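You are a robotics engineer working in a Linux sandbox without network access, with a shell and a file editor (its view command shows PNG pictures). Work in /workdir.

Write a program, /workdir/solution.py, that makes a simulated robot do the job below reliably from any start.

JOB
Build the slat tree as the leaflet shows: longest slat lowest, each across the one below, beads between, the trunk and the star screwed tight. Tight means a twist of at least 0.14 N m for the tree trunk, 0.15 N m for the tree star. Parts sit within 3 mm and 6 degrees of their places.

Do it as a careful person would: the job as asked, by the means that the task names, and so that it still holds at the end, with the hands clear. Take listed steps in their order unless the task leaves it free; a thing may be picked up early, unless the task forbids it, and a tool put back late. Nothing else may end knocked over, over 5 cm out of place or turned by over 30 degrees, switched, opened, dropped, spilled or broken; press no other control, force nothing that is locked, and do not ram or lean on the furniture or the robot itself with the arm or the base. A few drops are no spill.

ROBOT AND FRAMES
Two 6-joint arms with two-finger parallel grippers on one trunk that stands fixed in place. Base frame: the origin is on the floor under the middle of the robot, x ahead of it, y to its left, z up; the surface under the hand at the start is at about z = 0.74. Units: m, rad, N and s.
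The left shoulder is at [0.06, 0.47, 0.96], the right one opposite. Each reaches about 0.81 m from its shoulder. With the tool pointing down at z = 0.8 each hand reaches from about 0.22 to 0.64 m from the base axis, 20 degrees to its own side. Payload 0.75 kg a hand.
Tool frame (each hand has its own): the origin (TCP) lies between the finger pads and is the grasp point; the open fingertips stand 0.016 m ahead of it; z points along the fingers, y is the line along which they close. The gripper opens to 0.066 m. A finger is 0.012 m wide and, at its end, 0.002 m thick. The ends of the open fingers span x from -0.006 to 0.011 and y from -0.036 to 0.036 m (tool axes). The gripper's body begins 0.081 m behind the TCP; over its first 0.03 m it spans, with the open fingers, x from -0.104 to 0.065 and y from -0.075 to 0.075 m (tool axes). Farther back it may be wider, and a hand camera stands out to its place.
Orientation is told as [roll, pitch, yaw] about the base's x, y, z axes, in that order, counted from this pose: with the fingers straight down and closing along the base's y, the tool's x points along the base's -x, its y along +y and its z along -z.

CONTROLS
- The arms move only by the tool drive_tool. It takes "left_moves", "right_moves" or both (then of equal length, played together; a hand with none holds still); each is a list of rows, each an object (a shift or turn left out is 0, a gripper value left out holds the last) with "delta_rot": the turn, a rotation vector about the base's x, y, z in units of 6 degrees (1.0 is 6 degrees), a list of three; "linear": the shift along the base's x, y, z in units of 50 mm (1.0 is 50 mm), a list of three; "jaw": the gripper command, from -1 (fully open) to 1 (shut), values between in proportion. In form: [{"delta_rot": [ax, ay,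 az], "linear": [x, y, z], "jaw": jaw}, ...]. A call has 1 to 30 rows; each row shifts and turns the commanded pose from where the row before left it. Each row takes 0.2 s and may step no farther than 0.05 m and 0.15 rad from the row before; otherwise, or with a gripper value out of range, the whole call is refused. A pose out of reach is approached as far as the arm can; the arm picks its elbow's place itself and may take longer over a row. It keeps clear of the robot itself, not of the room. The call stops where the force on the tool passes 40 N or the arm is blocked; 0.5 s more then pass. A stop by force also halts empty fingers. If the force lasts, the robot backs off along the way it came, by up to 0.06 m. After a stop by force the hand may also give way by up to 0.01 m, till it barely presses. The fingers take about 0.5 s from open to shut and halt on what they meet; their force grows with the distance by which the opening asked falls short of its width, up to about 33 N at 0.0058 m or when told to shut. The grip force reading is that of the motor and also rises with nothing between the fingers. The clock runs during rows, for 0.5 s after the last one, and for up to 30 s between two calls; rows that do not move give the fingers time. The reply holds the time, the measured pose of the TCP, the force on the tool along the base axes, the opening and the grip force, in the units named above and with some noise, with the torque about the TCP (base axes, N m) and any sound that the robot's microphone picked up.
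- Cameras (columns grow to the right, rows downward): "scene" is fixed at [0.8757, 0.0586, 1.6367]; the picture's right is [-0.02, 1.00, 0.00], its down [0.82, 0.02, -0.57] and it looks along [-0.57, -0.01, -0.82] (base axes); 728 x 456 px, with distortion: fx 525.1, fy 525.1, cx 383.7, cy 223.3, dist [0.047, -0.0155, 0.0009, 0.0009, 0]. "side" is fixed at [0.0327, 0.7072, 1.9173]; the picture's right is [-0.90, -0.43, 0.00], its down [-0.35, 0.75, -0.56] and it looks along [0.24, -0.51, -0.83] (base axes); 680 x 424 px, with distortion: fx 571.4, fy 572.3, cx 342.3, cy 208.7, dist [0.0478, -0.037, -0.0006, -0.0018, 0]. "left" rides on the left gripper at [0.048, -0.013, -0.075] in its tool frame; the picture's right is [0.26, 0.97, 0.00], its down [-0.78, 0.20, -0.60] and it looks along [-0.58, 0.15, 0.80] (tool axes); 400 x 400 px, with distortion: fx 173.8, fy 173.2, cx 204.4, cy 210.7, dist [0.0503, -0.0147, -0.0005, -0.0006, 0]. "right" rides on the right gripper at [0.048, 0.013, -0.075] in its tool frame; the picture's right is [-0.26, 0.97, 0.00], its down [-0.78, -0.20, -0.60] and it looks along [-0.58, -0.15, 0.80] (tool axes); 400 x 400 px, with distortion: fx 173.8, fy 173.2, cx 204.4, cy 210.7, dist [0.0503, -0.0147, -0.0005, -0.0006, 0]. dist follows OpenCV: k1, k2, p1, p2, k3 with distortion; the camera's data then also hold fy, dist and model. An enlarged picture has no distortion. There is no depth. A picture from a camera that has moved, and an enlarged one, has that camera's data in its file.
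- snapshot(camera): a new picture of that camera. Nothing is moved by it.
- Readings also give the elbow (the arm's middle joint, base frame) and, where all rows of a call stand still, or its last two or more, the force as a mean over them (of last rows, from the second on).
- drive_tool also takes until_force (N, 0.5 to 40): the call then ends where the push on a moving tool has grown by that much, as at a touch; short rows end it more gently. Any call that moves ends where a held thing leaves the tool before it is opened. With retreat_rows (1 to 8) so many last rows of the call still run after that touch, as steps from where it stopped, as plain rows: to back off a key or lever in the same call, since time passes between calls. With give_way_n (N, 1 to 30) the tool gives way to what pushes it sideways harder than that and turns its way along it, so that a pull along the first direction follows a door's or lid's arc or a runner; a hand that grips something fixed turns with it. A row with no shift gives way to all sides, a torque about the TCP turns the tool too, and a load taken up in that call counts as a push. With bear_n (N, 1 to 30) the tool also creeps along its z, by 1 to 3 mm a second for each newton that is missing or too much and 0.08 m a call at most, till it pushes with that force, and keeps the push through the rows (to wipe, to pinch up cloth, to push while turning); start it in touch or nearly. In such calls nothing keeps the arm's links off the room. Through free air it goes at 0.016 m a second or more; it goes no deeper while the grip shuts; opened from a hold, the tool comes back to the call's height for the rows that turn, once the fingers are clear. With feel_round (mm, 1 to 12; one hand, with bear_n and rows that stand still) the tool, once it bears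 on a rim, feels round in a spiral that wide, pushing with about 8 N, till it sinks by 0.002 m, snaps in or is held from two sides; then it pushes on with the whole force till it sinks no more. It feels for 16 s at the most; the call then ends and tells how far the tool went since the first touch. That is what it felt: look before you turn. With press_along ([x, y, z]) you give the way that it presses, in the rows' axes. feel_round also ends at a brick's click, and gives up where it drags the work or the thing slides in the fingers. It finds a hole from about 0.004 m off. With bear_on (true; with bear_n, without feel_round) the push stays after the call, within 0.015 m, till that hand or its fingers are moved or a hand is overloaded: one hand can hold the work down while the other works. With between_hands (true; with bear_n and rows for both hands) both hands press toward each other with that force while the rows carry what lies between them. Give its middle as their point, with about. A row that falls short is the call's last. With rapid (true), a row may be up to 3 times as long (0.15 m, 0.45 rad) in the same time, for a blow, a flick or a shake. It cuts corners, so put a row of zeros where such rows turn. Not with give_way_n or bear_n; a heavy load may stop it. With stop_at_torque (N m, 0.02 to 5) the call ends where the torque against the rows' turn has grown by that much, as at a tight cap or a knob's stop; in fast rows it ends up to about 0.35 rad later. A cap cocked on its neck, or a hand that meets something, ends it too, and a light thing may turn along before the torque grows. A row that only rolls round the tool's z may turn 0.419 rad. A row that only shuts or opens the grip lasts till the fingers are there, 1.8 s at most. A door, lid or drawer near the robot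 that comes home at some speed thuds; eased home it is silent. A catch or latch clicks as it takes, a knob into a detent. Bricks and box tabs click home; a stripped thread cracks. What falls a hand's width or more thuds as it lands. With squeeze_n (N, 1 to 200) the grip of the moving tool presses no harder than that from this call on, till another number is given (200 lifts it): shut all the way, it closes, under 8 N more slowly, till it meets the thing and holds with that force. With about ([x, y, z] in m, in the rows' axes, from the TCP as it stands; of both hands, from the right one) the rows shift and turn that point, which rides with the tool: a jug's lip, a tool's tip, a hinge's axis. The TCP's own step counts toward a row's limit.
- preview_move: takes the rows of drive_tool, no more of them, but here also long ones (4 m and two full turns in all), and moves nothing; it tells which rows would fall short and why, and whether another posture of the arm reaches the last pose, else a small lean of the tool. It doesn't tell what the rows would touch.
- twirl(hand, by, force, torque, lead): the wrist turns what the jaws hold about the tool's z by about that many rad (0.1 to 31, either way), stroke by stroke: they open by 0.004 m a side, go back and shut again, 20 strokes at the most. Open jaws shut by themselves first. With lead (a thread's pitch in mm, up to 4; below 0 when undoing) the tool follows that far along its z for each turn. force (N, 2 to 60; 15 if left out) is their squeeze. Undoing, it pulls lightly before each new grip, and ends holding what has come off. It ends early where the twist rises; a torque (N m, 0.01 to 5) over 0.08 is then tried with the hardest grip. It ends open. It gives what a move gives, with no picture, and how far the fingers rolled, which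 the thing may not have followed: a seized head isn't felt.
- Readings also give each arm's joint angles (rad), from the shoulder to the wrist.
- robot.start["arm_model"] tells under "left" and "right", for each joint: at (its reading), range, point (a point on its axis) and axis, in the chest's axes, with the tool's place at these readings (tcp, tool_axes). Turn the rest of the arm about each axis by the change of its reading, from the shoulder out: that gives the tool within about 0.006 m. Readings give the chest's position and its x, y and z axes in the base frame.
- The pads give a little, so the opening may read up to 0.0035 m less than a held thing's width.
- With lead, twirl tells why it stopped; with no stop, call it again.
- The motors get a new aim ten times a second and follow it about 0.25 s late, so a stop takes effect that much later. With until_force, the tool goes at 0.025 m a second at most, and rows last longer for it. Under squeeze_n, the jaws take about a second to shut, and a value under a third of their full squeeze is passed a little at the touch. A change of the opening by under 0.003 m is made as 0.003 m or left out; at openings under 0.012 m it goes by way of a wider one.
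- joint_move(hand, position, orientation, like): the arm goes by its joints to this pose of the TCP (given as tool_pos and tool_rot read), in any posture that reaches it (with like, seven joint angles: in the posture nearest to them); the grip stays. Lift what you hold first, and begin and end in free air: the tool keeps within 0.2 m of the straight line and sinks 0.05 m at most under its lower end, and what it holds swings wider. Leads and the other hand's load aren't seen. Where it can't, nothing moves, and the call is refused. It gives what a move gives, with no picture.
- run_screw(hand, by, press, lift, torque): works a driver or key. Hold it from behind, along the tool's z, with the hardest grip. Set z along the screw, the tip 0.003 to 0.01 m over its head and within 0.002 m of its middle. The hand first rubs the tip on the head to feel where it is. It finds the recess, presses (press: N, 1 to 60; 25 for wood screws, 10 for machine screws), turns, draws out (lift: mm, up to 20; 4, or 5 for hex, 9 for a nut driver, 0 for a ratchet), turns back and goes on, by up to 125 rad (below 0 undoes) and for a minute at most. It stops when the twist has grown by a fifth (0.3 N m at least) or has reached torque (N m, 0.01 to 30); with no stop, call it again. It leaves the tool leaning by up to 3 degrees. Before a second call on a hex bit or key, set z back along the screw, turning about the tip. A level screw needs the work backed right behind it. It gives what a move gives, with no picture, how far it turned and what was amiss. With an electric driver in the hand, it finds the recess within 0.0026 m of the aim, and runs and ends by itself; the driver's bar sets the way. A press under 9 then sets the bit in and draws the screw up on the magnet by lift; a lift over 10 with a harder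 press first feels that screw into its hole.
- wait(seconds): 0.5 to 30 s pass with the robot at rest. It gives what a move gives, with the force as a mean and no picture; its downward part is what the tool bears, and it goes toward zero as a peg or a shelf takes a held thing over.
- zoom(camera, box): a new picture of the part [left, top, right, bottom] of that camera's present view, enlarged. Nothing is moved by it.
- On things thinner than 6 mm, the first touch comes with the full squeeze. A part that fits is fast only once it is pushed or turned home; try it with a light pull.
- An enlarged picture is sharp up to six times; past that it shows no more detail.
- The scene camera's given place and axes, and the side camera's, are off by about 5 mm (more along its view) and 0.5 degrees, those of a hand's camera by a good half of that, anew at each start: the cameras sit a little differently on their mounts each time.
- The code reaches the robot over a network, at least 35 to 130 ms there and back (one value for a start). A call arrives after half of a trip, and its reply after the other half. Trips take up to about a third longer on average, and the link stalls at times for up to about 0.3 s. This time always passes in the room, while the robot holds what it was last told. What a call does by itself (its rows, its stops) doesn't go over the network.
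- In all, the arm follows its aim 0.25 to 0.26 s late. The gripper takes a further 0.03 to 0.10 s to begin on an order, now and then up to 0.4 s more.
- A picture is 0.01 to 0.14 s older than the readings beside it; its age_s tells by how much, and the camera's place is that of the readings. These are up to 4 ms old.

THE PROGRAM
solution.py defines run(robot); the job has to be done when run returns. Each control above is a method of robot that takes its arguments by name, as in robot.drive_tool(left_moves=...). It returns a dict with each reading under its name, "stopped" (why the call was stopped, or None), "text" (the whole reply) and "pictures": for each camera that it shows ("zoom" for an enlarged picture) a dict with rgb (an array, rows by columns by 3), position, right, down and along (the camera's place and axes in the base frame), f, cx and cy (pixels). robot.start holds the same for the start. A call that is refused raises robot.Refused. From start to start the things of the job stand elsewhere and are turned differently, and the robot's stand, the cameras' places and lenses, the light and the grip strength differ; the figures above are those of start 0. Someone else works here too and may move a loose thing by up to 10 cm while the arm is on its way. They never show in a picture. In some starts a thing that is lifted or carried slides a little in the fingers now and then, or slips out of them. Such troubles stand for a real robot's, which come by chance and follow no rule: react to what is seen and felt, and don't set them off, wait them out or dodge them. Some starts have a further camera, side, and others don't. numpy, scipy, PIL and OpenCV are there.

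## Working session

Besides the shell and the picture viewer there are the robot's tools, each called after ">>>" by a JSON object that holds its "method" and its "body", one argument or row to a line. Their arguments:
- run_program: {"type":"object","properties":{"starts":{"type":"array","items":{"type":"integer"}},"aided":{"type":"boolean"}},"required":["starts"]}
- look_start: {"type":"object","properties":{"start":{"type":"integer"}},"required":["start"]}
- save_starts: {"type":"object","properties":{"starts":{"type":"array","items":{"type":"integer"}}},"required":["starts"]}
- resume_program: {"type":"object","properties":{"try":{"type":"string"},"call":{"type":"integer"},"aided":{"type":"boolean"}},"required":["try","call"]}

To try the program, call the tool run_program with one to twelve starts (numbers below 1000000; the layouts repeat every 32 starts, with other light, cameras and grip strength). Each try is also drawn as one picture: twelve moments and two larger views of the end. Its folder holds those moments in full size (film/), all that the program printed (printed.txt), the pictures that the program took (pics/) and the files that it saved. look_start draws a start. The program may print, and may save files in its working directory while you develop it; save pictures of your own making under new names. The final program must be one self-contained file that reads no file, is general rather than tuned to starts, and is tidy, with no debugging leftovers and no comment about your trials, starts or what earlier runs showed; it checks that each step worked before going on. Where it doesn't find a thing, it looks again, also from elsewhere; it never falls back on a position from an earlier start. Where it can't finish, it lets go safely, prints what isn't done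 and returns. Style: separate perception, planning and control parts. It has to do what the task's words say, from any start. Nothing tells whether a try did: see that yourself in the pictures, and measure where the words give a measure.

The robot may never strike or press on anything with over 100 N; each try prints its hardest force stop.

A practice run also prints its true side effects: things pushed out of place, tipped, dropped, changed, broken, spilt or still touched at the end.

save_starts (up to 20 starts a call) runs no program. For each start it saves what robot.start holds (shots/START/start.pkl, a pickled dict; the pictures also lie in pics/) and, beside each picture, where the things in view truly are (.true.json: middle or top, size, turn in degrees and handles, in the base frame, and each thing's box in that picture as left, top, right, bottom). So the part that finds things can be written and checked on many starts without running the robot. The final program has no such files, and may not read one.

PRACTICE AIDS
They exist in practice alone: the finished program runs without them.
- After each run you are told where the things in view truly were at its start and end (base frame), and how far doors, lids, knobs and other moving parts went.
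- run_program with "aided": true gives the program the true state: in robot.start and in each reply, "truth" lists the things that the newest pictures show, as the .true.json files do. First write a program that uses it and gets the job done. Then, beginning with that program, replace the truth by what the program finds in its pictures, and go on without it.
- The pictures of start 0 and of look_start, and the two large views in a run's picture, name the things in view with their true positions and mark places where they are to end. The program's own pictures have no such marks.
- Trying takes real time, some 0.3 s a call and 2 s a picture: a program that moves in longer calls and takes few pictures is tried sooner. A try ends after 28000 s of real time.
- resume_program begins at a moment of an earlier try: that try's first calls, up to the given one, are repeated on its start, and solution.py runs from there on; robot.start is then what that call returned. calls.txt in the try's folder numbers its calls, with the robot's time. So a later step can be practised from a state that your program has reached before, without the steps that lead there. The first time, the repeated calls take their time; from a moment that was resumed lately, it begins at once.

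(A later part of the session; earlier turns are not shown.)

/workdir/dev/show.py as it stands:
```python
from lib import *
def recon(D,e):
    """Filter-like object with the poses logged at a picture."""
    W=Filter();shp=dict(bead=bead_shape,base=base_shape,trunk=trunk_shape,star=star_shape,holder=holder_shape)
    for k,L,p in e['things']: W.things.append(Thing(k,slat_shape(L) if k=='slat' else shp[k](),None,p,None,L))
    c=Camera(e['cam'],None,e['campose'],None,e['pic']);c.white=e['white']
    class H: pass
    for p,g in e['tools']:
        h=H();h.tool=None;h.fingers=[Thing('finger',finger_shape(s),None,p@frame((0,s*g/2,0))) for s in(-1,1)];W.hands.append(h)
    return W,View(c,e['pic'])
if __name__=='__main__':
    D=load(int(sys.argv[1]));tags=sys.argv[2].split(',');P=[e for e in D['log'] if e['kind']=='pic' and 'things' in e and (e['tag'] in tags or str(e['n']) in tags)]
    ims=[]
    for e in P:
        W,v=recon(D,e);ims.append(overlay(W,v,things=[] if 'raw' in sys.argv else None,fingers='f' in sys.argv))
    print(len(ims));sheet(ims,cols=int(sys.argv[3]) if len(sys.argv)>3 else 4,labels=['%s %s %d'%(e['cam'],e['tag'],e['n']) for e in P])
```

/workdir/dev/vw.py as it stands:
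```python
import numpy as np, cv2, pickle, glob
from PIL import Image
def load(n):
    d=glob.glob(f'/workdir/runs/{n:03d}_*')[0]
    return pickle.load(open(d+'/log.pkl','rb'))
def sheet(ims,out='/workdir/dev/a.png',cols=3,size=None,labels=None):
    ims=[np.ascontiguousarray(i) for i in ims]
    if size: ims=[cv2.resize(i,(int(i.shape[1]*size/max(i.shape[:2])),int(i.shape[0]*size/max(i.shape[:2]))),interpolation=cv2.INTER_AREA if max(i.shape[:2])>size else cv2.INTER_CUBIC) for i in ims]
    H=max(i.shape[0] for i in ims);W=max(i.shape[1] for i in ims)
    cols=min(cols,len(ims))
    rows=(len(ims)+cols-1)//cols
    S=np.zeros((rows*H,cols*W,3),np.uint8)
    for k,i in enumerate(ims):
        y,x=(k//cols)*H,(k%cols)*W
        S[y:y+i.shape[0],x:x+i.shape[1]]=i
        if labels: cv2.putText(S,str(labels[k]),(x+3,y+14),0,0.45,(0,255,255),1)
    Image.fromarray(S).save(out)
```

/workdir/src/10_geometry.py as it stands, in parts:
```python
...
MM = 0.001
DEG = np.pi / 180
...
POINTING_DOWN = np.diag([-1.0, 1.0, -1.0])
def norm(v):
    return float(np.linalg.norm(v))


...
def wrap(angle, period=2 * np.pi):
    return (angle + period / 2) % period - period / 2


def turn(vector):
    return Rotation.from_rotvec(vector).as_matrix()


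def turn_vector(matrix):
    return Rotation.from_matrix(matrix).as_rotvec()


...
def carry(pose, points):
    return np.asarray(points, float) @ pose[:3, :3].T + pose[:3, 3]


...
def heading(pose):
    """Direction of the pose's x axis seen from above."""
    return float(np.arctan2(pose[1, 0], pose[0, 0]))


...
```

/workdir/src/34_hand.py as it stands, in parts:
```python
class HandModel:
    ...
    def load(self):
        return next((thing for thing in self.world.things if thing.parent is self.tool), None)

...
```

View /workdir/runs/019_start19/film.png

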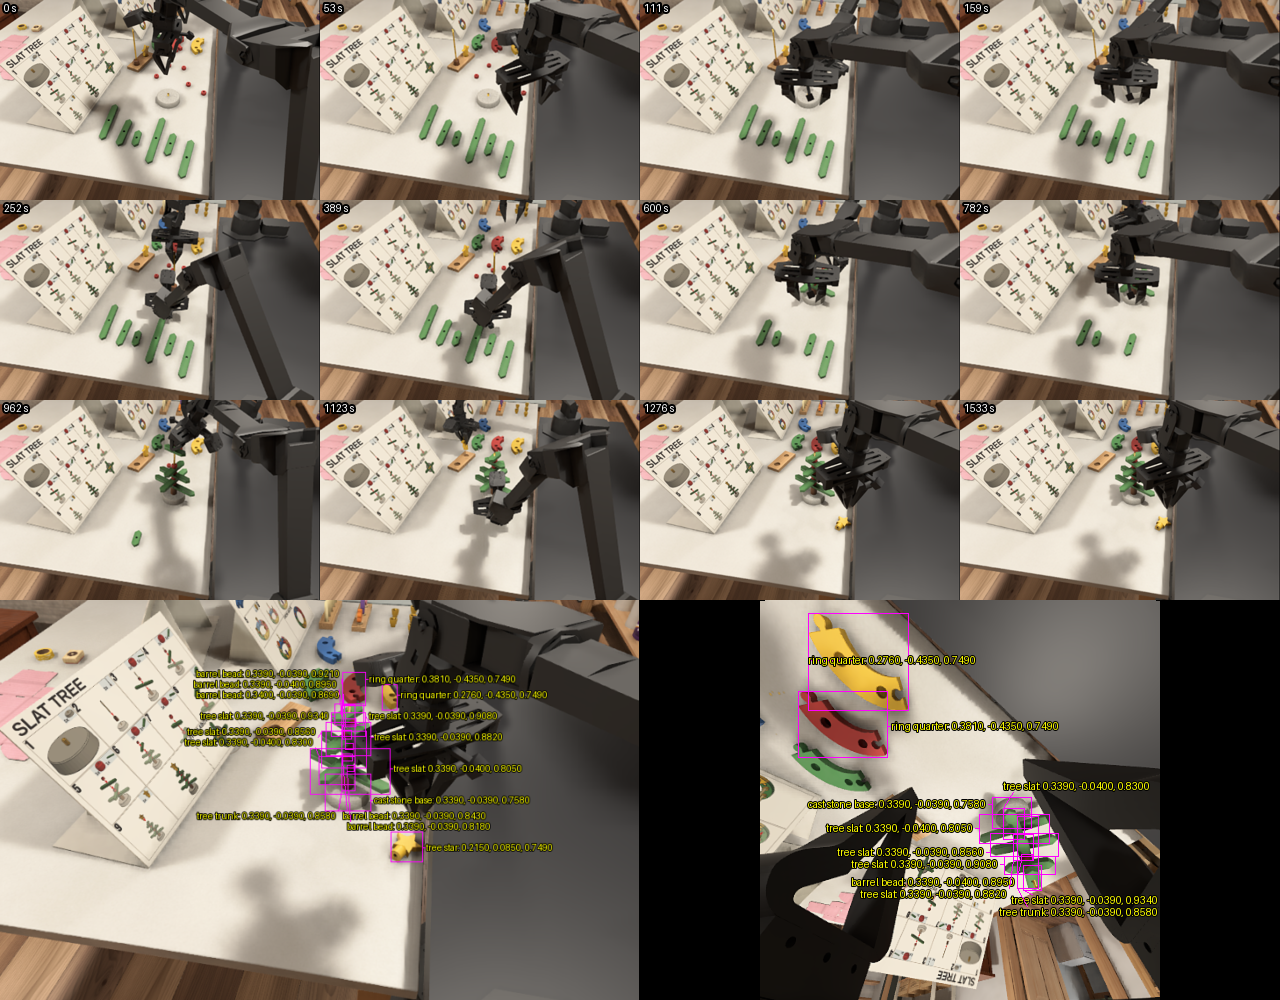

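```bash
cd /workdir/dev; cat > tr.py <<'EOF'
from lib import *
D=load(int(sys.argv[1]));a,b=int(sys.argv[2]),int(sys.argv[3]);last={}
for e in D['log']:
    if e['kind']!='pic' or not e['truth'] or not a<=e['n']<=b: continue
    out=[]
    for t in e['truth']:
        if t['name']=='tree slat' and t['centre'][2]>.78 or t['name'] in('tree star','tree trunk','cast stone base') and t['centre'][2]>.755:
            k=t['name'].split()[-1]+('%d'%round(t['size'][0]*1000) if 'slat' in t['name'] else '')
            v=(round(t['yaw']),round(t['tilt']),round(t['centre'][2]*1000))
            est=[p for kk,L,p in e.get('things',[]) if kk+('%d'%round(L*1000) if L else '')==k]
            if last.get(k)!=v:
                last[k]=v;out.append('%s y%d t%d z%d'%(k,*v)+(' (est%+.0f)'%wrap(heading(est[0])/DEG-t['yaw'],180) if est and 'slat' in k else ''))
    if out: print(e['n'],e['tag'],'; '.join(out))
EOF
python tr.py 19 236 750 | cut -c1-200; python - <<'EOF'
from lib import *
D=load(19)
e=[e for e in D['log'] if e['kind']=='pic' and e['n']>745][0]
for t in e['truth']: print({k:v for k,v in t.items() if k in('name','centre','size','yaw','tilt')})
EOF
```

```text
236 pick base y-49 t0 z758; slat190 y-93 t1 z788 (est-0); trunk y-159 t0 z858; star y-108 t0 z781
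238 thread slat190 y151 t1 z987 (est+0)
243 thread slat190 y152 t0 z969 (est-0)
247 thread slat190 y152 t0 z965 (est-0)
253 thread slat190 y152 t0 z968 (est+0)
257 thread slat190 y152 t0 z965 (est-0)
262 thread slat190 y152 t0 z947 (est-0)
273 add_layer slat190 y151 t0 z805 (est+1)
323 pick slat165 y-88 t1 z785 (est-0)
326 thread slat165 y-119 t1 z995 (est+0)
327 thread slat165 y-119 t1 z996 (est+0)
330 thread slat165 y-119 t1 z969 (est-0)
333 thread slat165 y-119 t1 z960 (est+0)
339 thread base y-49 t0 z759; slat190 y152 t0 z805 (est-0); slat165 y-119 t1 z948 (est+0)
346 add_layer base y-49 t0 z758; slat165 y-118 t0 z831 (est-0)
385 add_layer slat165 y-118 t0 z830 (est-0)
398 pick slat140 y-109 t1 z793 (est-0)
402 thread slat140 y-27 t3 z982 (est-0)
403 thread slat140 y-27 t2 z982 (est-0)
406 thread slat140 y-28 t1 z968 (est+0)
410 thread slat140 y-27 t1 z964 (est-0)
418 thread base y-49 t1 z759; slat190 y152 t1 z805 (est+0); slat165 y-118 t1 z831 (est-0); slat140 y-27 t4 z956 (est-1); trunk y-159 t1 z859
423 thread base y-49 t0 z758; slat190 y152 t0 z805 (est+0); slat165 y-118 t0 z830 (est-0); slat140 y-27 t0 z969 (est-1); trunk y-159 t0 z858
427 thread slat140 y-27 t0 z963 (est-0)
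433 thread base y-49 t0 z759; slat140 y-27 t6 z956 (est-1)
438 thread base y-49 t0 z758; slat140 y-28 t1 z967 (est-0)
443 thread slat140 y-28 t1 z963 (est+0)
448 thread base y-49 t0 z759; slat165 y-118 t0 z831 (est-0); slat140 y-28 t1 z947 (est-0)
458 add_layer base y-49 t0 z758; slat165 y-118 t0 z830 (est-0); slat140 y-28 t0 z856 (est-0)
488 thread base y-49 t0 z759
495 add_layer base y-49 t0 z758
509 pick slat115 y-94 t1 z785 (est+0)
512 thread slat115 y-118 t1 z991 (est+0)
518 thread slat115 y-117 t2 z962 (est-0)
521 thread slat115 y-117 t2 z961 (est-0)
529 thread slat115 y-117 t1 z947 (est-0)
538 add_layer slat165 y-118 t0 z831 (est+0); slat115 y-117 t0 z882 (est-0)
567 thread base y-49 t0 z759
574 add_layer base y-49 t0 z758; slat165 y-118 t0 z830 (est+0)
587 pick slat90 y-97 t0 z790 (est-0)
590 thread slat90 y152 t1 z988 (est+0)
594 thread slat90 y153 t2 z967 (est-1)
598 thread slat90 y153 t2 z962 (est-0)
605 thread slat165 y-118 t0 z831 (est+0); slat90 y153 t2 z946 (est-0)
612 add_layer slat165 y-118 t0 z830 (est+0); slat90 y152 t0 z908 (est+1)
663 pick slat65 y-89 t0 z791 (est-1)
667 thread slat65 y63 t3 z987 (est-1)
671 thread slat65 y63 t5 z967 (est-1)
674 thread slat65 y63 t5 z961 (est-1)
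682 thread base y-49 t1 z759; slat190 y152 t1 z805 (est+0); slat165 y-117 t1 z831 (est-1); slat140 y-28 t1 z857 (est+0); slat115 y-117 t1 z882 (est-0); slat90 y153 t1 z908 (est-1); slat65 y63 t5 z944 
688 add_layer base y-49 t0 z758; slat190 y152 t0 z805 (est+0); slat165 y-117 t0 z830 (est-0); slat140 y-28 t0 z856 (est+0); slat115 y-117 t0 z882 (est+0); slat90 y153 t0 z908 (est-1); slat65 y64 t0 z9
702 pick star y-108 t2 z824
706 hold_down star y-108 t2 z826
714 hold_down star y-108 t2 z829
717 thread star y-105 t0 z1018
723 thread star y-105 t0 z996
732 thread star y-105 t0 z977
739 screw_star slat165 y-118 t0 z830 (est+1); slat140 y-33 t0 z856 (est+5); slat115 y-121 t0 z882 (est+4); slat90 y143 t0 z908 (est+10); slat65 y56 t0 z934 (est+7)
{'name': 'cast stone base', 'centre': [0.339, -0.039, 0.758], 'size': [0.094, 0.094, 0.037], 'yaw': -49.0, 'tilt': 0}
{'name': 'tree slat', 'centre': [0.339, -0.04, 0.805], 'size': [0.19, 0.024, 0.011], 'yaw': 152.0, 'tilt': 0}
{'name': 'barrel bead', 'centre': [0.339, -0.04, 0.843], 'size': [0.021, 0.021, 0.015], 'yaw': -79.0, 'tilt': 0}
{'name': 'tree slat', 'centre': [0.339, -0.04, 0.83], 'size': [0.165, 0.024, 0.011], 'yaw': -119.0, 'tilt': 0}
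{'name': 'barrel bead', 'centre': [0.34, -0.039, 0.869], 'size': [0.021, 0.021, 0.015], 'yaw': 51.0, 'tilt': 0}
{'name': 'tree slat', 'centre': [0.339, -0.039, 0.856], 'size': [0.14, 0.024, 0.011], 'yaw': -35.0, 'tilt': 0}
{'name': 'barrel bead', 'centre': [0.339, -0.04, 0.895], 'size': [0.021, 0.021, 0.015], 'yaw': 155.0, 'tilt': 0}
{'name': 'tree slat', 'centre': [0.339, -0.039, 0.882], 'size': [0.115, 0.024, 0.011], 'yaw': -123.0, 'tilt': 0}
{'name': 'barrel bead', 'centre': [0.339, -0.039, 0.818], 'size': [0.021, 0.021, 0.015], 'yaw': 159.0, 'tilt': 0}
{'name': 'tree slat', 'centre': [0.339, -0.039, 0.908], 'size': [0.09, 0.024, 0.011], 'yaw': 141.0, 'tilt': 0}
{'name': 'barrel bead', 'centre': [0.339, -0.039, 0.921], 'size': [0.021, 0.021, 0.015], 'yaw': -139.0, 'tilt': 0}
{'name': 'tree slat', 'centre': [0.339, -0.039, 0.934], 'size': [0.065, 0.024, 0.011], 'yaw': 54.0, 'tilt': 0}
{'name': 'tree trunk', 'centre': [0.339, -0.039, 0.858], 'size': [0.026, 0.026, 0.186], 'yaw': -159.0, 'tilt': 0}
{'name': 'tree star', 'centre': [0.215, 0.085, 0.749], 'size': [0.053, 0.022, 0.067], 'yaw': -29.0, 'tilt': 96}
{'name': 'ring quarter', 'centre': [0.276, -0.435, 0.749], 'size': [0.148, 0.062, 0.018], 'yaw': -92.0, 'tilt': 0}
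{'name': 'ring quarter', 'centre': [0.381, -0.435, 0.749], 'size': [0.148, 0.062, 0.018], 'yaw': -88.0, 'tilt': 0}
```

```bash
cd /workdir/dev; awk '$1>714 && $1<746' ../runs/019_start19/trace.txt | cut -c1-150; python show.py 19 722,723,724,725,727,731,732,740 4
```

```text
 715  1135    . lez 0.0mm 0.0deg tr8 ba6 0.2s
 715  1135   thread right base 0.0025
 717  1140    . ri 0.2mm 0.1deg ho9 st9 ba9 sl9 sl9 sl9 sl9 sl9 0.2s
 718  1140    . riz 0.3mm 0.0deg st8 ba9 sl9 sl8 sl9 SL2 0.3s
 723  1147    . riz 0.2mm 0.0deg st9 sl6 0.2s
 724  1147    . scz 0.4mm 0.0deg ho6 st8 tr9 sl9 sl8 sl9 sl9 sl9 be9 be9 0.2s
 729  1154    line_up (True, '[ 0.2  0.8 -3.6]')
 730  1156    press right [-0.  -0.  -7.6] lag [-0.8 -0.4 -1. ] z 947.8
 731  1157    press right [-0. -0. -3.] lag [-0.5 -0.7  0. ] z 943.8
 732  1157    . riz 0.1mm 0.0deg st7 sl6 0.2s
 733  1160   stroke (False, 0.01, 'q6 1.54', 'z 178.7')
 734  1161   !! None ['heard: thud']
 736  1172  screw_star
 739  1178   . ri 0.4mm 0.2deg ST1 ba8 SL0 SL0 sl6 sl8 sl7 sl9 0.3s
 741  1180   . ri 0.2mm 0.1deg ST0 ba9 SL0 SL0 SL4 sl6 sl9 sl9 0.4s
3
```

```bash
cd /workdir/dev; python show.py 19 717,718,723,724,732,739 3; python - <<'EOF'
from lib import *
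D=load(19)
for e in D['log']:
    if 716<e['n']<736:
        if e['kind']=='pic':
            t=[t for t in e['truth'] if t['name']=='tree star'];est=[p for k,L,p in e['things'] if k=='star'][0]
            print(e['n'],e['cam'],t and (t[0]['centre'],t[0]['yaw'],t[0]['tilt']),'est mid',carry(est,[0,0,.0335])/MM,'tip',[carry(p,[0,0,.186])/MM for k,L,p in e['things'] if k=='trunk'])
        else: print(e['n'],e['r']['right_tool_pos'],e['r']['right_contact_force'],e['r']['right_ft_torque'],e['r']['right_finger_gap'],len(e['args'].get('right_moves',[])))
EOF
```

```text
6
717 right ([0.337, -0.041, 1.018], -105.0, 0) est mid [ 336.55  -37.56 1016.55] tip [array([338.42, -37.51, 950.84])]
718 right ([0.337, -0.041, 1.018], -105.0, 0) est mid [ 336.75  -37.61 1016.47] tip [array([338.46, -37.31, 950.84])]
719 [0.3379, -0.0377, 1.0051] [8.5, 15.0, 2.4] [-0.1, 0.12, -0.03] 0.0115 6
720 [0.3386, -0.0365, 1.0074] [-2.6, -3.7, -4.0] [0.19, -0.04, -0.03] 0.0115 3
721 [0.3394, -0.0354, 1.0053] [5.1, 10.4, 2.9] [-0.13, 0.15, 0.04] 0.0115 4
722 [0.3387, -0.0367, 1.0004] [7.1, 13.2, 2.5] [-0.1, 0.14, 0.03] 0.0115 3
723 right ([0.339, -0.041, 0.996], -105.0, 0) est mid [338.42 -37.99 993.96] tip [array([338.45, -37.3 , 950.85])]
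724 scene ([0.339, -0.041, 0.996], -105.0, 0) est mid [338.82 -38.65 995.69] tip [array([338.93, -37.17, 950.83])]
725 [0.3387, -0.0357, 0.9994] [6.0, 10.1, 2.1] [-0.11, 0.13, -0.04] 0.0115 4
726 [0.3383, -0.0348, 0.9972] [5.5, 8.5, 2.6] [-0.11, 0.13, 0.02] 0.0115 3
727 [0.3378, -0.0358, 0.9905] [6.7, 11.7, 2.7] [-0.13, 0.13, 0.0] 0.0115 4
728 [0.3377, -0.0359, 0.9907] [1.8, 2.4, -1.5] [0.16, -0.06, -0.02] 0.0115 3
729 [0.3384, -0.0362, 0.9927] [-1.9, -3.5, -3.5] [0.17, -0.04, 0.0] 0.0115 3
730 [0.3392, -0.0359, 0.9861] [5.9, 9.8, 2.5] [-0.1, 0.12, 0.01] 0.0115 6
731 [0.3389, -0.0356, 0.9821] [3.7, 7.1, -1.3] [-0.04, 0.04, 0.02] 0.0115 4
732 right ([0.339, -0.039, 0.977], -105.0, 0) est mid [338.63 -37.07 976.98] tip [array([338.77, -37.49, 950.83])]
733 [0.3382, -0.0364, 0.991] [-3.0, -5.3, -1.3] [-0.11, -0.01, 0.01] 0.0115 9
734 [0.3382, -0.0363, 0.991] [-1.8, -2.3, -0.9] [0.06, 0.02, 0.0] 0.0414 1
735 [0.3406, -0.0336, 1.0154] [0.0, -0.7, -3.9] [0.18, -0.01, 0.02] 0.0414 30
```

View /workdir/dev/a.png

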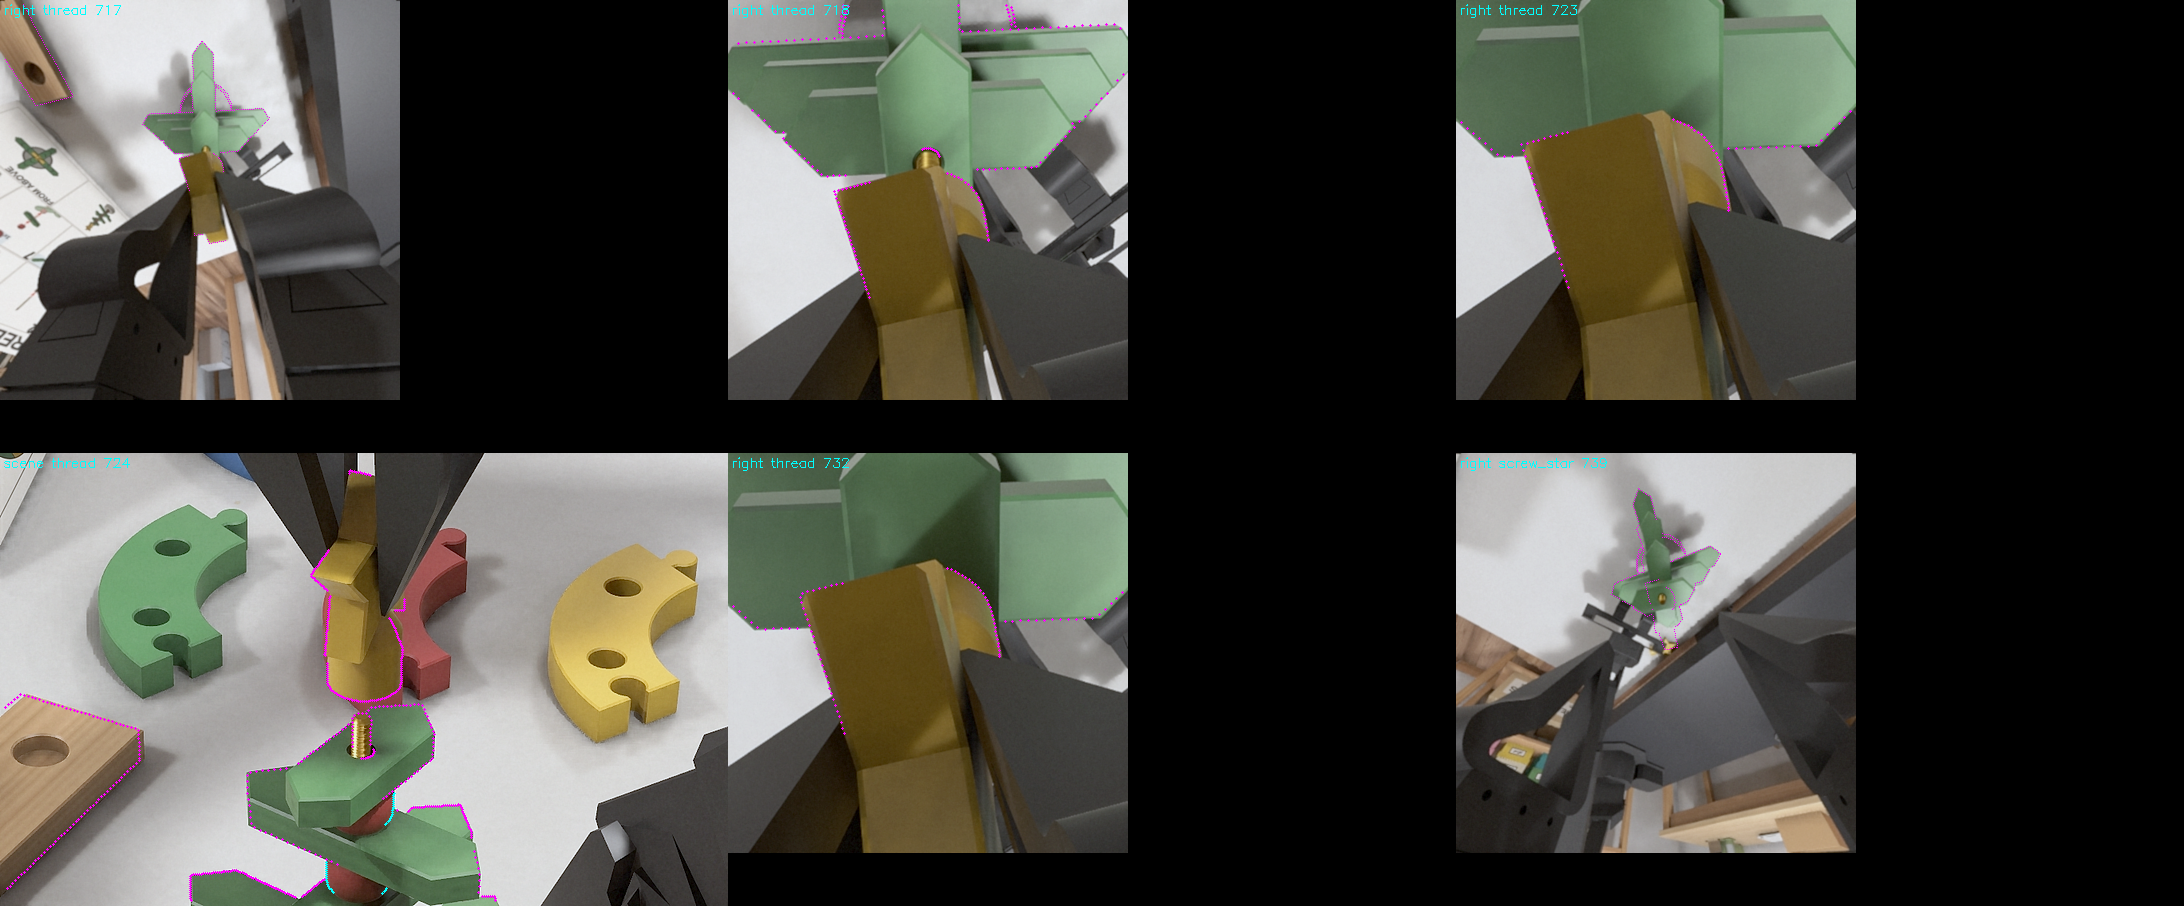

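```bash
cd /workdir/dev; python - <<'EOF'
from lib import *
D=load(19)
for e in D['log']:
    if 152<e['n']<182 or e['n'] in(733,):
        if e['kind']=='move':
            a=e['args'];m=a.get('right_moves',[])
            print(e['n'],e['r']['right_tool_pos'],e['r']['right_contact_force'],e['r']['right_ft_torque'],e['r']['right_finger_gap'],len(m),'sum',np.sum([r.get('linear',[0,0,0]) for r in m],0)*50,np.sum([r.get('delta_rot',[0,0,0]) for r in m],0)*6,a.get('stop_at_torque',''))
print(D['log'][732]['r']['text'][:900])
EOF
```

```text
153 [0.3391, -0.0397, 0.9295] [1.8, 3.2, 1.9] [-0.09, 0.12, -0.03] 0.0295 4 sum [ 0.2  -1.1  -2.31] [0. 0. 0.] 
154 [0.3403, -0.0393, 0.9283] [-0.1, 1.0, 2.9] [-0.09, 0.13, -0.01] 0.0295 4 sum [ 0.28  0.44 -3.91] [0. 0. 0.] 
155 [0.3394, -0.0404, 0.9236] [0.9, 0.7, 3.0] [-0.16, 0.15, 0.04] 0.0295 4 sum [-2.96  1.26 -2.7 ] [0. 0. 0.] 
156 [0.3393, -0.04, 0.9217] [-0.7, -1.7, 2.6] [-0.08, 0.11, -0.01] 0.0295 3 sum [-0.16  1.13 -2.  ] [0. 0. 0.] 
157 [0.3388, -0.0392, 0.9208] [-1.6, -2.5, 3.8] [-0.1, 0.06, 0.01] 0.0047 1 sum [0 0 0] [0 0 0] 
158 [0.3392, -0.0393, 0.9198] [-4.6, -6.9, -0.3] [0.15, -0.15, 0.05] 0.0047 22 sum [0. 0. 0.] [   9.11    0.63 -288.9 ] 0.15
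159 [0.3393, -0.0392, 0.9197] [1.2, 2.4, 0.7] [-0.11, 0.12, 0.01] 0.0176 1 sum [0 0 0] [0 0 0] 
160 [0.3373, -0.0404, 0.9176] [-5.7, -9.4, -2.2] [0.19, -0.1, -0.01] 0.0176 14 sum [0. 0. 0.] [ -9.21  -0.64 292.06] 
163 [0.3396, -0.0394, 0.9205] [-6.4, -9.7, -2.0] [0.14, -0.06, 0.0] 0.0176 4 sum [3.75 0.56 2.13] [0. 0. 0.] 
164 [0.3394, -0.0391, 0.9205] [-4.8, -7.1, -0.4] [-0.07, -0.05, 0.01] 0.0047 1 sum [0 0 0] [0 0 0] 
165 [0.3395, -0.0392, 0.9193] [-5.6, -8.8, 0.3] [0.24, -0.05, 0.02] 0.0047 22 sum [0. 0. 0.] [   9.21    0.64 -291.91] 0.15
166 [0.3396, -0.0391, 0.9192] [0.5, 2.3, 0.7] [-0.09, 0.15, 0.0] 0.0176 1 sum [0 0 0] [0 0 0] 
167 [0.3406, -0.0379, 0.9203] [-3.7, -4.9, -0.1] [0.03, -0.08, 0.0] 0.0176 14 sum [0. 0. 0.] [ -9.21  -0.64 292.06] 
170 [0.3386, -0.0386, 0.9165] [3.0, 4.5, 1.0] [-0.12, 0.07, 0.02] 0.0176 4 sum [-3.68  0.25 -2.  ] [0. 0. 0.] 
171 [0.3387, -0.0391, 0.9164] [-0.6, -1.6, 0.9] [0.2, -0.14, -0.03] 0.0047 1 sum [0 0 0] [0 0 0] 
172 [0.3391, -0.0399, 0.9154] [-4.5, -6.0, 0.5] [0.28, -0.1, 0.01] 0.0047 22 sum [0. 0. 0.] [   9.22    0.64 -292.12] 0.15
173 [0.3392, -0.0398, 0.9154] [1.7, 2.5, 1.7] [-0.13, 0.17, 0.01] 0.0176 1 sum [0 0 0] [0 0 0] 
174 [0.3365, -0.039, 0.915] [-3.4, -3.5, -0.4] [0.04, 0.09, -0.01] 0.0176 14 sum [0. 0. 0.] [ -9.21  -0.64 292.06] 
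177 [0.3399, -0.0395, 0.9186] [-5.2, -7.7, -1.0] [0.17, -0.03, -0.02] 0.0176 4 sum [ 4.26 -1.07  2.24] [0. 0. 0.] 
178 [0.3401, -0.0388, 0.9201] [-6.7, -8.6, 0.3] [0.16, -0.24, -0.02] 0.0047 1 sum [0 0 0] [0 0 0] 
179 [0.3396, -0.0383, 0.919] [-2.8, -3.2, -0.4] [0.19, -0.02, 0.0] 0.0047 22 sum [0. 0. 0.] [   9.22    0.64 -292.33] 0.15
180 [0.3397, -0.0381, 0.919] [1.0, 2.5, 0.0] [-0.09, 0.16, -0.02] 0.0176 1 sum [0 0 0] [0 0 0] 
181 [0.3411, -0.0394, 0.9193] [-4.6, -7.9, -1.1] [0.13, -0.07, 0.0] 0.0176 14 sum [0. 0. 0.] [ -9.21  -0.64 292.06] 
733 [0.3382, -0.0364, 0.991] [-3.0, -5.3, -1.3] [-0.11, -0.01, 0.01] 0.0115 9 sum [0. 0. 0.] [  -0.63    5.62 -107.38] 0.15
clock: 1159.8
left_tool_pos: [0.3463, 0.0063, 0.7855]
left_tool_rot: [-0.113, -1.04, -1.161]
left_contact_force: [-0.9, -0.1, 16.3]
left_ft_torque: [-0.06, 0.04, 0.04]
left_finger_gap: 0.0137
left_finger_force: 0.1
left_joint angles: [0.894, 0.705, 0.0, 1.944, 2.515, 0.609, -2.749]
left_elbow: [0.21, 0.2831, 1.1499]
right_tool_pos: [0.3382, -0.0364, 0.991]
right_tool_rot: [-0.035, 0.047, -0.559]
right_contact_force: [-3.0, -5.3, -1.3]
right_ft_torque: [-0.11, -0.01, 0.01]
right_finger_gap: 0.0115
right_finger_force: 29.0
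right_joint angles: [0.983, 0.621, 0.0, 0.88, 0.047, 1.677, 1.543]
right_elbow: [0.1841, -0.2852, 1.169]
right joints allow a turn about the tool's z of: [1.396, -4.538]
chest position: [-0.0001, -0.0002, 0.9602]
chest axes: [[1.0, 0.0, 0.0002], [0.0, 1.0, 0.0], [-0.0002, 0.0, 1.0]]
```

```bash
cd /workdir/dev; cat > mv.py <<'EOF'
from lib import *
D=load(int(sys.argv[1]));a,b=int(sys.argv[2]),int(sys.argv[3]);h=sys.argv[4];last=None;lq=None
for e in D['log']:
    if e['kind']=='move':
        r=e['r'];p=np.array(r[h+'_tool_pos'])*1000;q=np.array(r[h+'_joint angles'])[[0,1,3,4,5,6]]*1000
        if a<=e['n']<=b:
            A=e['args'];m=A.get(h+'_moves',[])
            if m: print(e['n'],'%.1f'%r['clock'],len(m),'cmd',(np.sum([x.get('linear',[0,0,0]) for x in m],0)*50).round(1),'got',(p-last).round(1),'dq',(q-lq).round().astype(int),'F',r[h+'_contact_force'],'Tz',r[h+'_ft_torque'][2],*[k for k in A if 'moves' not in k])
        last=p;lq=q
EOF
python mv.py 19 716 735 right; echo; python mv.py 19 396 447 left
```

```text
716 1140.1 18 cmd [-186.1  252.2  189.6] got [-178.3  254.5  186.3] dq [ 632  -31 -583  -11  591  578] F [7.9, 14.6, 3.6] Tz 0.01
719 1142.7 6 cmd [  3.4  -1.2 -17.5] got [  0.7  -1.7 -17.7] dq [ -2 -11  77   0 -61 -11] F [8.5, 15.0, 2.4] Tz -0.03
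720 1144.0 3 cmd [ 1.   1.5 -1.4] got [0.7 1.2 2.3] dq [ 0  0 -7  0  0  0] F [-2.6, -3.7, -4.0] Tz -0.03
721 1145.4 4 cmd [ 0.1  0.1 -3.7] got [ 0.8  1.1 -2.1] dq [  0  -2   7   0 -12   0] F [5.1, 10.4, 2.9] Tz 0.04
722 1146.6 3 cmd [-0.8 -1.2 -1.6] got [-0.7 -1.3 -4.9] dq [  0   0  19   0 -10   0] F [7.1, 13.2, 2.5] Tz 0.03
725 1148.7 4 cmd [-1.6  2.7 -3.4] got [ 0.  1. -1.] dq [ 0  0  3  0 -7  4] F [6.0, 10.1, 2.1] Tz -0.04
726 1150.0 3 cmd [-0.2  0.3 -2.4] got [-0.4  0.9 -2.2] dq [  2  -1   7   0 -11   1] F [5.5, 8.5, 2.6] Tz 0.02
727 1151.4 4 cmd [ 2.1 -1.9 -4.2] got [-0.5 -1.  -6.7] dq [  0   0  25   0 -16   0] F [6.7, 11.7, 2.7] Tz 0.0
728 1152.6 3 cmd [0.8 0.4 1.6] got [-0.1 -0.1  0.2] dq [0 0 0 0 0 0] F [1.8, 2.4, -1.5] Tz -0.02
729 1153.8 3 cmd [0.9 0.5 0.4] got [ 0.7 -0.3  2. ] dq [-2  0 -6  0  6 -1] F [-1.9, -3.5, -3.5] Tz 0.0
730 1155.7 6 cmd [ 0.   0.  -7.6] got [ 0.8  0.3 -6.6] dq [  0  -2  23   0 -26  -2] F [5.9, 9.8, 2.5] Tz 0.01
731 1157.1 4 cmd [ 0.  0. -3.] got [-0.3  0.3 -4. ] dq [  0   0  14   0 -16   0] F [3.7, 7.1, -1.3] Tz 0.02
733 1159.8 9 cmd [0. 0. 0.] got [-0.7 -0.8  8.9] dq [ -26   45 -106   70  113 1850] F [-3.0, -5.3, -1.3] Tz 0.01 stop_at_torque
734 1161.3 1 cmd [0 0 0] got [0.  0.1 0. ] dq [0 0 0 2 0 0] F [-1.8, -2.3, -0.9] Tz 0.0
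735 1168.1 30 cmd [-1.6  1.3 35.2] got [ 2.4  2.7 24.4] dq [   24    28  -133   -70    96 -1168] F [0.0, -0.7, -3.9] Tz 0.02

396 668.5 1 cmd [0 0 0] got [ 1.6  0.5 -0.2] dq [ -3   1   0   9  -2 -16] F [0.8, -0.3, 4.1] Tz -0.08
397 670.6 7 cmd [-0.8 -2.7 54.2] got [-5.3  0.2 48.7] dq [  -2 -192   21 -225   63  278] F [-0.5, -0.9, -6.1] Tz 0.2
400 677.7 30 cmd [  70.9 -145.4   90.9] got [  72.5 -144.9   88.6] dq [  428    91  -733 -1020   183 -2042] F [-5.8, 5.8, -1.5] Tz 0.03
401 683.0 23 cmd [ -31.6 -139.7  101.4] got [ -28.7 -141.5   99.1] dq [ 366  168 -538 -572  213 -883] F [-3.4, 11.2, -4.0] Tz -0.14
404 686.6 10 cmd [ 25.   14.8 -12.9] got [23.7 12.1 -6.8] dq [-50 -28  79 -11 -93 -16] F [-0.6, -1.5, 3.4] Tz 0.09
405 688.2 5 cmd [ 2.   0.  -6.5] got [ 1.7  0.2 -6.8] dq [ -4   7  12  -3 -17   3] F [1.3, -2.6, 4.0] Tz 0.06
409 690.6 4 cmd [-4.4 -0.6 -3.5] got [-1.8  0.6 -4.8] dq [  4   0  14  -7 -11  18] F [-0.3, -2.4, 3.3] Tz 0.16
411 692.3 4 cmd [ 4.1 -0.6 -3.3] got [ 2.3 -0.2 -3.3] dq [-4  7  0  0 -7 -4] F [-1.0, 0.5, 1.9] Tz 0.12
412 693.5 3 cmd [-2.8 -2.3 -1. ] got [-2.1 -1.3 -3. ] dq [ 4  5  0 -2  0  5] F [-2.1, 5.7, 0.0] Tz 0.01
413 694.7 3 cmd [4.  0.9 1. ] got [ 1.5  0.7 -1.4] dq [-2  2  0  0  0 -6] F [-4.8, 10.7, -1.7] Tz 0.0
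414 696.2 4 cmd [ 0.   0.  -3.6] got [ 0.6 -0.9  0.6] dq [-2  1  0  0 -3  0] F [-1.4, 3.5, 2.3] Tz 0.11
415 697.6 4 cmd [ 0.  0. -3.] got [ 0.6 -1.4  0.3] dq [  0   0   0  -2 -11   3] F [-0.1, -0.8, 5.5] Tz 0.1
416 699.0 4 cmd [ 0.  0. -3.] got [-0.6 -1.1 -1.8] dq [  2   0   7  -5 -12   5] F [-0.7, -3.3, 7.8] Tz 0.13
417 700.4 4 cmd [ 0.  0. -3.] got [1.4 0.4 0.1] dq [-2  0  2 -3 -3  5] F [-0.6, 0.0, 8.3] Tz 0.12
420 702.6 5 cmd [ 1.8 -3.2 11.8] got [0.2 0.5 0.4] dq [ -2   9 -23  12  29 -17] F [-4.4, 11.2, -2.0] Tz -0.08
421 705.4 11 cmd [-3.   4.  13.1] got [ 0.   1.6 17.4] dq [ 18 -52  65 -98 -62  87] F [0.7, -1.6, 3.6] Tz 0.13
422 707.0 5 cmd [-0.6  1.5 -5.9] got [-0.5  1.3 -5.9] dq [  0   0  17  -9 -16  11] F [1.6, -2.8, 3.7] Tz 0.15
426 709.6 5 cmd [-1.1  0.2 -5.4] got [-0.7  1.5 -6. ] dq [  0   0  19  -7 -14  14] F [1.5, -4.0, 2.9] Tz 0.13
428 711.3 4 cmd [ 3.6 -0.4 -2.8] got [ 1.2 -1.1 -2.5] dq [ -2   5   2  -1 -11   0] F [0.4, -1.1, 3.4] Tz 0.11
429 713.1 6 cmd [ 0.   0.  -8.2] got [ 0.8 -1.1 -3.9] dq [  0   4  10 -14 -20  14] F [-1.0, -1.6, 7.6] Tz 0.13
430 714.5 4 cmd [ 0.  0. -3.] got [ 0.3 -0.6  0.2] dq [ 0  0  4 -7 -7  7] F [-0.8, -0.6, 8.3] Tz 0.16
431 716.0 4 cmd [ 0.  0. -3.] got [ 0.7 -0.2 -0.6] dq [ 0  0  3 -9 -7  7] F [0.7, -3.3, 11.2] Tz 0.16
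432 717.4 4 cmd [ 0.  0. -3.] got [ 0.3  0.2 -1. ] dq [ 0  0  6 -5 -6  5] F [1.0, -4.8, 11.9] Tz 0.18
435 719.6 5 cmd [ 1.8 -2.  12. ] got [-0.6  0.6  0.1] dq [ -2   5 -16  24  23 -23] F [-3.2, 8.7, 0.7] Tz -0.11
436 722.4 11 cmd [-5.5  0.5 19.7] got [-3.6 -0.4 20.4] dq [  30  -54   68 -153  -58  140] F [0.4, -1.7, 3.5] Tz 0.18
437 724.2 6 cmd [ 2.  5. -9.] got [  0.4   4.5 -11.4] dq [ -5   0  37 -21 -27  23] F [1.6, -4.4, 2.1] Tz 0.2
441 726.5 4 cmd [-4.4 -2.2 -3. ] got [-2.  -1.3 -0.3] dq [  7   0   1 -11   0  19] F [0.4, -0.6, 4.0] Tz 0.12
442 728.0 4 cmd [ 4.3  0.6 -2.2] got [ 1.7 -0.5 -3.1] dq [ -6   7   2   0 -11   0] F [-0.5, -1.1, 3.1] Tz 0.18
444 729.6 4 cmd [-0.1  0.3 -3.1] got [ 0.6  0.4 -2.7] dq [ 0  1  7 -7 -7  5] F [-0.1, -1.9, 3.6] Tz 0.21
445 731.4 6 cmd [ 0.   0.  -8.4] got [ 0.4  0.1 -4.3] dq [  0   4  16 -24 -21  24] F [-0.7, -2.8, 7.5] Tz 0.22
446 732.8 4 cmd [ 0.  0. -3.] got [-0.1  0.  -0.9] dq [ 0  0  3 -7 -3  9] F [-1.0, 0.9, 6.9] Tz 0.19
447 734.3 4 cmd [ 0.  0. -3.] got [-0.5  0.3 -8.3] dq [ 0 10  7 -4 -6 11] F [-0.6, -0.3, 2.9] Tz 0.13
```

```bash
cd /workdir/dev; cat > aim.py <<'EOF'
from lib import *
D=load(int(sys.argv[1]));h=sys.argv[2];aim=POINTING_DOWN;pos=np.array(D['start'][h+'_tool_pos']);last=None
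for e in D['log']:
    if e['kind']=='move':
        r=e['r'];m=e['args'].get(h+'_moves',[])
        for s in m: aim=turn(6*DEG*np.array(s.get('delta_rot',(0,0,0))))@aim;pos=pos+.05*np.array(s.get('linear',(0,0,0)))
        R=Rotation.from_euler('xyz',r[h+'_tool_rot']).as_matrix()@POINTING_DOWN
        d=turn_vector(aim@R.T)/DEG;dp=(pos-r[h+'_tool_pos'])/MM
        if m and (last is None or norm(d-last)>1.2): print(e['n'],e['tag'],len(m),d.round(1),dp.round(0),'q',np.array(r[h+'_joint angles'])[[0,1,3,4,5,6]]);last=d
EOF
python aim.py 19 right | head -70
```

```text
2 survey 12 [ 0.6 -0.5 -0.1] [-1.  0. -3.] q [ 0.9  -0.35  2.02  0.    1.46  0.  ]
40 pick 7 [ 2.  -1.2 -0.6] [4. 6. 7.] q [ 1.07  0.54  1.74  0.28  0.97 -1.99]
46 set_down 5 [ 0.5 -0.7 -0.2] [ 2.  0. -5.] q [ 0.88  0.53  1.88  0.09  0.98 -2.85]
52 set_down 7 [ 1.7 -1.4 -0.4] [6. 6. 7.] q [ 0.89  0.45  1.88  0.08  1.05 -2.83]
57 pick 4 [ 0.7 -0.5  0.1] [ 2.  4. -3.] q [ 1.    0.47  1.82 -0.03  0.83 -0.05]
66 pick 7 [ 1.8 -1.4 -0.3] [5. 8. 7.] q [ 1.    0.49  1.8  -0.02  0.85 -0.07]
70 set_down 8 [ 0.2 -0.3 -0.3] [ 1.  1. -5.] q [ 0.71  0.5   1.85 -0.04  0.82  0.2 ]
78 set_down 7 [ 1.2 -1.9  0. ] [6. 6. 7.] q [ 0.71  0.46  1.84 -0.02  0.85  0.19]
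82 pick 14 [ 0.6 -0.4  0.3] [ 2.  5. -0.] q [ 1.    0.81  1.12 -0.02  1.21 -0.05]
91 pick 7 [ 2.9 -1.8 -0.2] [ 5. 10. 25.] q [ 1.    0.83  1.09 -0.03  1.23 -0.06]
96 set_down 5 [ 0.6 -0.8  0.1] [ 1.  4. -1.] q [ 1.    0.74  1.31 -0.02  1.08 -0.04]
102 set_down 7 [ 2.2 -1.3 -0.4] [ 5.  7. 15.] q [ 1.    0.7   1.3  -0.02  1.12 -0.03]
105 pick 16 [ 1.3 -2.5 -0.2] [ 1.  1. 17.] q [ 0.49  0.49  1.17 -0.03  1.22  0.01]
108 pick 14 [ 0.4 -0.1  0.1] [ 1.  2. -4.] q [ 0.49  0.51  1.33  0.    1.02 -0.07]
114 pick 6 [ 1.2 -2.9 -0.4] [ 3.  3. 19.] q [ 0.49  0.52  1.3   0.01  1.06 -0.08]
129 thread 14 [ 1.8 -1.4  0. ] [-1.  2. 12.] q [ 0.95  0.42  1.35  0.02  1.1  -0.1 ]
132 thread 10 [ 0.6 -0.5  0.1] [-1.  2. -4.] q [ 1.    0.35  1.48 -0.01  1.   -0.05]
144 set_trunk 8 [ 2.1 -1.3 -0.2] [ 0.  2. 14.] q [ 1.    0.33  1.44 -0.01  1.07 -0.04]
146 screw_trunk 30 [ 1.  -0.7  0.2] [ 1.  0. -0.] q [ 1.    0.6   0.88 -0.02  1.67 -2.49]
202 screw_trunk 30 [ -0.2  -2.4 -35.9] [-12.  10.  39.] q [0.96 0.57 1.07 0.03 1.5  3.06]
203 screw_trunk 4 [ -0.5  -3.  -40. ] [-12.  11.  42.] q [0.95 0.57 1.06 0.04 1.51 3.06]
205 wrench 30 [-12.9  11.9 -35.1] [-18.  12.  27.] q [0.68 0.64 1.27 0.53 1.42 0.61]
206 wrench 30 [-17.3  27.9 -21.3] [-16.  12.  27.] q [ 0.56  0.71  1.61  1.06  1.15 -2.18]
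210 wrench 8 [-16.7  28.5 -20.4] [-14.  16.  29.] q [ 0.64  0.8   1.58  1.16  1.08 -2.25]
213 wrench 6 [-14.5  30.3 -20.8] [-14.  14.  31.] q [ 0.68  0.81  1.64  1.31  0.98 -2.3 ]
214 wrench 6 [-11.2  31.7 -20.7] [-13.  13.  31.] q [ 0.7   0.78  1.72  1.42  0.9  -2.34]
215 wrench 6 [ -7.8  33.  -20.5] [-14.  13.  31.] q [ 0.71  0.75  1.8   1.56  0.82 -2.4 ]
216 wrench 6 [ -4.   33.6 -20.8] [-14.  13.  31.] q [ 0.73  0.72  1.86  1.7   0.75 -2.45]
217 wrench 6 [ -0.5  34.1 -20.8] [-14.  13.  31.] q [ 0.76  0.7   1.92  1.87  0.69 -2.53]
218 wrench 6 [  2.9  34.  -20.7] [-14.  12.  31.] q [ 0.8   0.69  1.97  2.07  0.64 -2.62]
220 wrench 10 [  3.7  32.9 -20.3] [-15.  14.  37.] q [ 0.67  0.47  2.2   1.93  0.68 -2.56]
223 add_layer 19 [  3.6   9.8 -37.7] [-16.  15.  34.] q [ 0.57 -0.19  2.13  0.15  1.05 -0.93]
277 pick 15 [  3.    2.1 -39.5] [-15.  17.  30.] q [ 0.71  0.69  1.44  0.    1.01 -0.08]
285 pick 7 [  4.2   0.3 -39.3] [-13.  19.  45.] q [ 0.72  0.69  1.44 -0.02  1.04 -0.06]
288 thread 13 [  4.7   2.5 -39.1] [-21.  13.  46.] q [ 0.96  0.69  0.73 -0.01  1.72 -0.08]
304 thread 11 [  3.5   3.  -39. ] [-20.  14.  35.] q [ 1.01  0.58  1.12 -0.02  1.42 -0.03]
311 add_layer 20 [  3.4  10.4 -37.6] [-19.  13.  29.] q [ 0.56 -0.19  2.14  0.17  1.04 -0.94]
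350 pick 16 [  3.9   2.4 -39.2] [-17.  17.  27.] q [ 0.93  0.33  2.09 -0.    0.71  0.37]
354 pick 6 [  3.6   1.  -39.3] [-17.  18.  27.] q [ 0.94  0.43  2.1  -0.02  0.62  0.39]
369 thread 4 [  3.5   2.4 -39.3] [-19.  13.  38.] q [ 1.01  0.59  0.98 -0.02  1.58 -0.04]
381 thread 11 [  2.7   3.3 -39.2] [-20.  16.  26.] q [ 1.01  0.62  1.23 -0.02  1.28 -0.03]
387 add_layer 21 [  3.3  10.9 -37.8] [-20.  12.  30.] q [ 0.56 -0.18  2.14  0.17  1.03 -0.95]
462 pick 12 [  1.7   2.5 -39.2] [-16.  18.  27.] q [ 0.71  0.46  1.86 -0.01  0.83 -0.59]
470 pick 7 [  2.6   1.6 -39.1] [-14.  20.  37.] q [ 0.72  0.45  1.86 -0.03  0.84 -0.57]
473 thread 23 [  0.3   0.6 -39.8] [-20.  13.  30.] q [ 1.04  0.76  0.6  -0.06  1.79 -1.33]
490 thread 11 [ -0.3   1.8 -39.5] [-19.  14.  32.] q [ 1.01  0.59  1.1  -0.03  1.44 -1.33]
494 add_layer 9 [ -0.9   0.2 -39.3] [-20.  15.  30.] q [ 1.02  0.6   0.92 -0.05  1.64 -1.35]
497 add_layer 20 [  3.3  10.3 -38. ] [-20.  14.  30.] q [ 0.57 -0.19  2.14  0.16  1.04 -0.93]
542 pick 12 [  3.    2.2 -39.5] [-17.  18.  25.] q [ 0.74  0.33  2.08 -0.    0.72 -0.09]
550 pick 7 [  4.    0.9 -39.5] [-15.  20.  34.] q [ 0.74  0.33  2.08 -0.03  0.74 -0.05]
553 thread 21 [  2.9   2.8 -39. ] [-22.  15.  29.] q [ 0.96  0.67  0.76 -0.01  1.7  -0.08]
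556 thread 10 [  4.4   1.8 -39. ] [-22.  13.  40.] q [ 1.    0.6   0.96 -0.02  1.59 -0.04]
570 thread 11 [  3.4   3.3 -39.2] [-20.  12.  25.] q [ 1.01  0.58  1.15 -0.02  1.38 -0.04]
576 add_layer 20 [  3.4  10.6 -37.8] [-19.  13.  28.] q [ 0.56 -0.19  2.15  0.17  1.04 -0.95]
616 pick 13 [  3.9   1.2 -39.1] [-16.  16.  26.] q [ 0.61  0.46  1.86 -0.01  0.82  0.07]
624 pick 7 [  4.5  -0.1 -39.1] [-15.  17.  36.] q [ 0.61  0.46  1.87 -0.02  0.83  0.08]
628 thread 18 [  3.3   3.2 -39.1] [-22.  14.  31.] q [ 0.97  0.66  0.8  -0.01  1.67 -0.08]
631 thread 10 [  4.4   2.5 -39.1] [-22.  12.  40.] q [ 1.    0.58  0.98 -0.02  1.57 -0.04]
645 thread 8 [  3.4   3.9 -39. ] [-22.  14.  24.] q [ 1.01  0.57  1.16 -0.02  1.37 -0.03]
648 add_layer 9 [  2.8   2.7 -39.1] [-19.  13.  28.] q [ 1.    0.59  0.94 -0.01  1.62 -0.04]
651 add_layer 20 [  3.4  10.6 -37.9] [-19.  12.  28.] q [ 0.56 -0.19  2.15  0.17  1.04 -0.96]
693 pick 14 [  1.    1.8 -39.6] [-17.  11.  28.] q [ 0.38  0.59  1.38 -0.01  1.18 -0.87]
701 pick 7 [  1.8   0.2 -39.6] [-14.  14.  42.] q [ 0.38  0.63  1.41 -0.01  1.12 -0.88]
716 thread 18 [  3.8   2.7 -39.2] [-24.  11.  40.] q [ 1.01  0.59  0.82 -0.02  1.72 -0.3 ]
733 set_star 9 [  1.9  -1.9 -40. ] [-19.  12.  29.] q [0.98 0.62 0.88 0.05 1.68 1.54]
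735 set_star 30 [  5.    0.5 -39.2] [-23.  11.  40.] q [ 1.01  0.65  0.75 -0.02  1.77  0.38]
736 set_star 19 [  4.1   2.6 -39. ] [-23.  10.  40.] q [ 1.01  0.62  0.75 -0.03  1.76 -0.29]
738 screw_star 18 [ -0.5   0.8 -39.5] [-22.   9.  40.] q [ 1.    0.61  0.74 -0.02  1.78 -1.59]
752 look_again 30 [  4.3   2.6 -39.9] [-22.  11.  26.] q [ 0.91 -0.35  2.03 -0.02  1.44  0.01]
759 hold_down 12 [  2.3  10.7 -37.9] [-21.  11.  21.] q [ 0.58 -0.17  2.14  0.15  1.04 -0.92]Exception ignored on flushing sys.stdout:
BrokenPipeError: [Errno 32] Broken pipe
```

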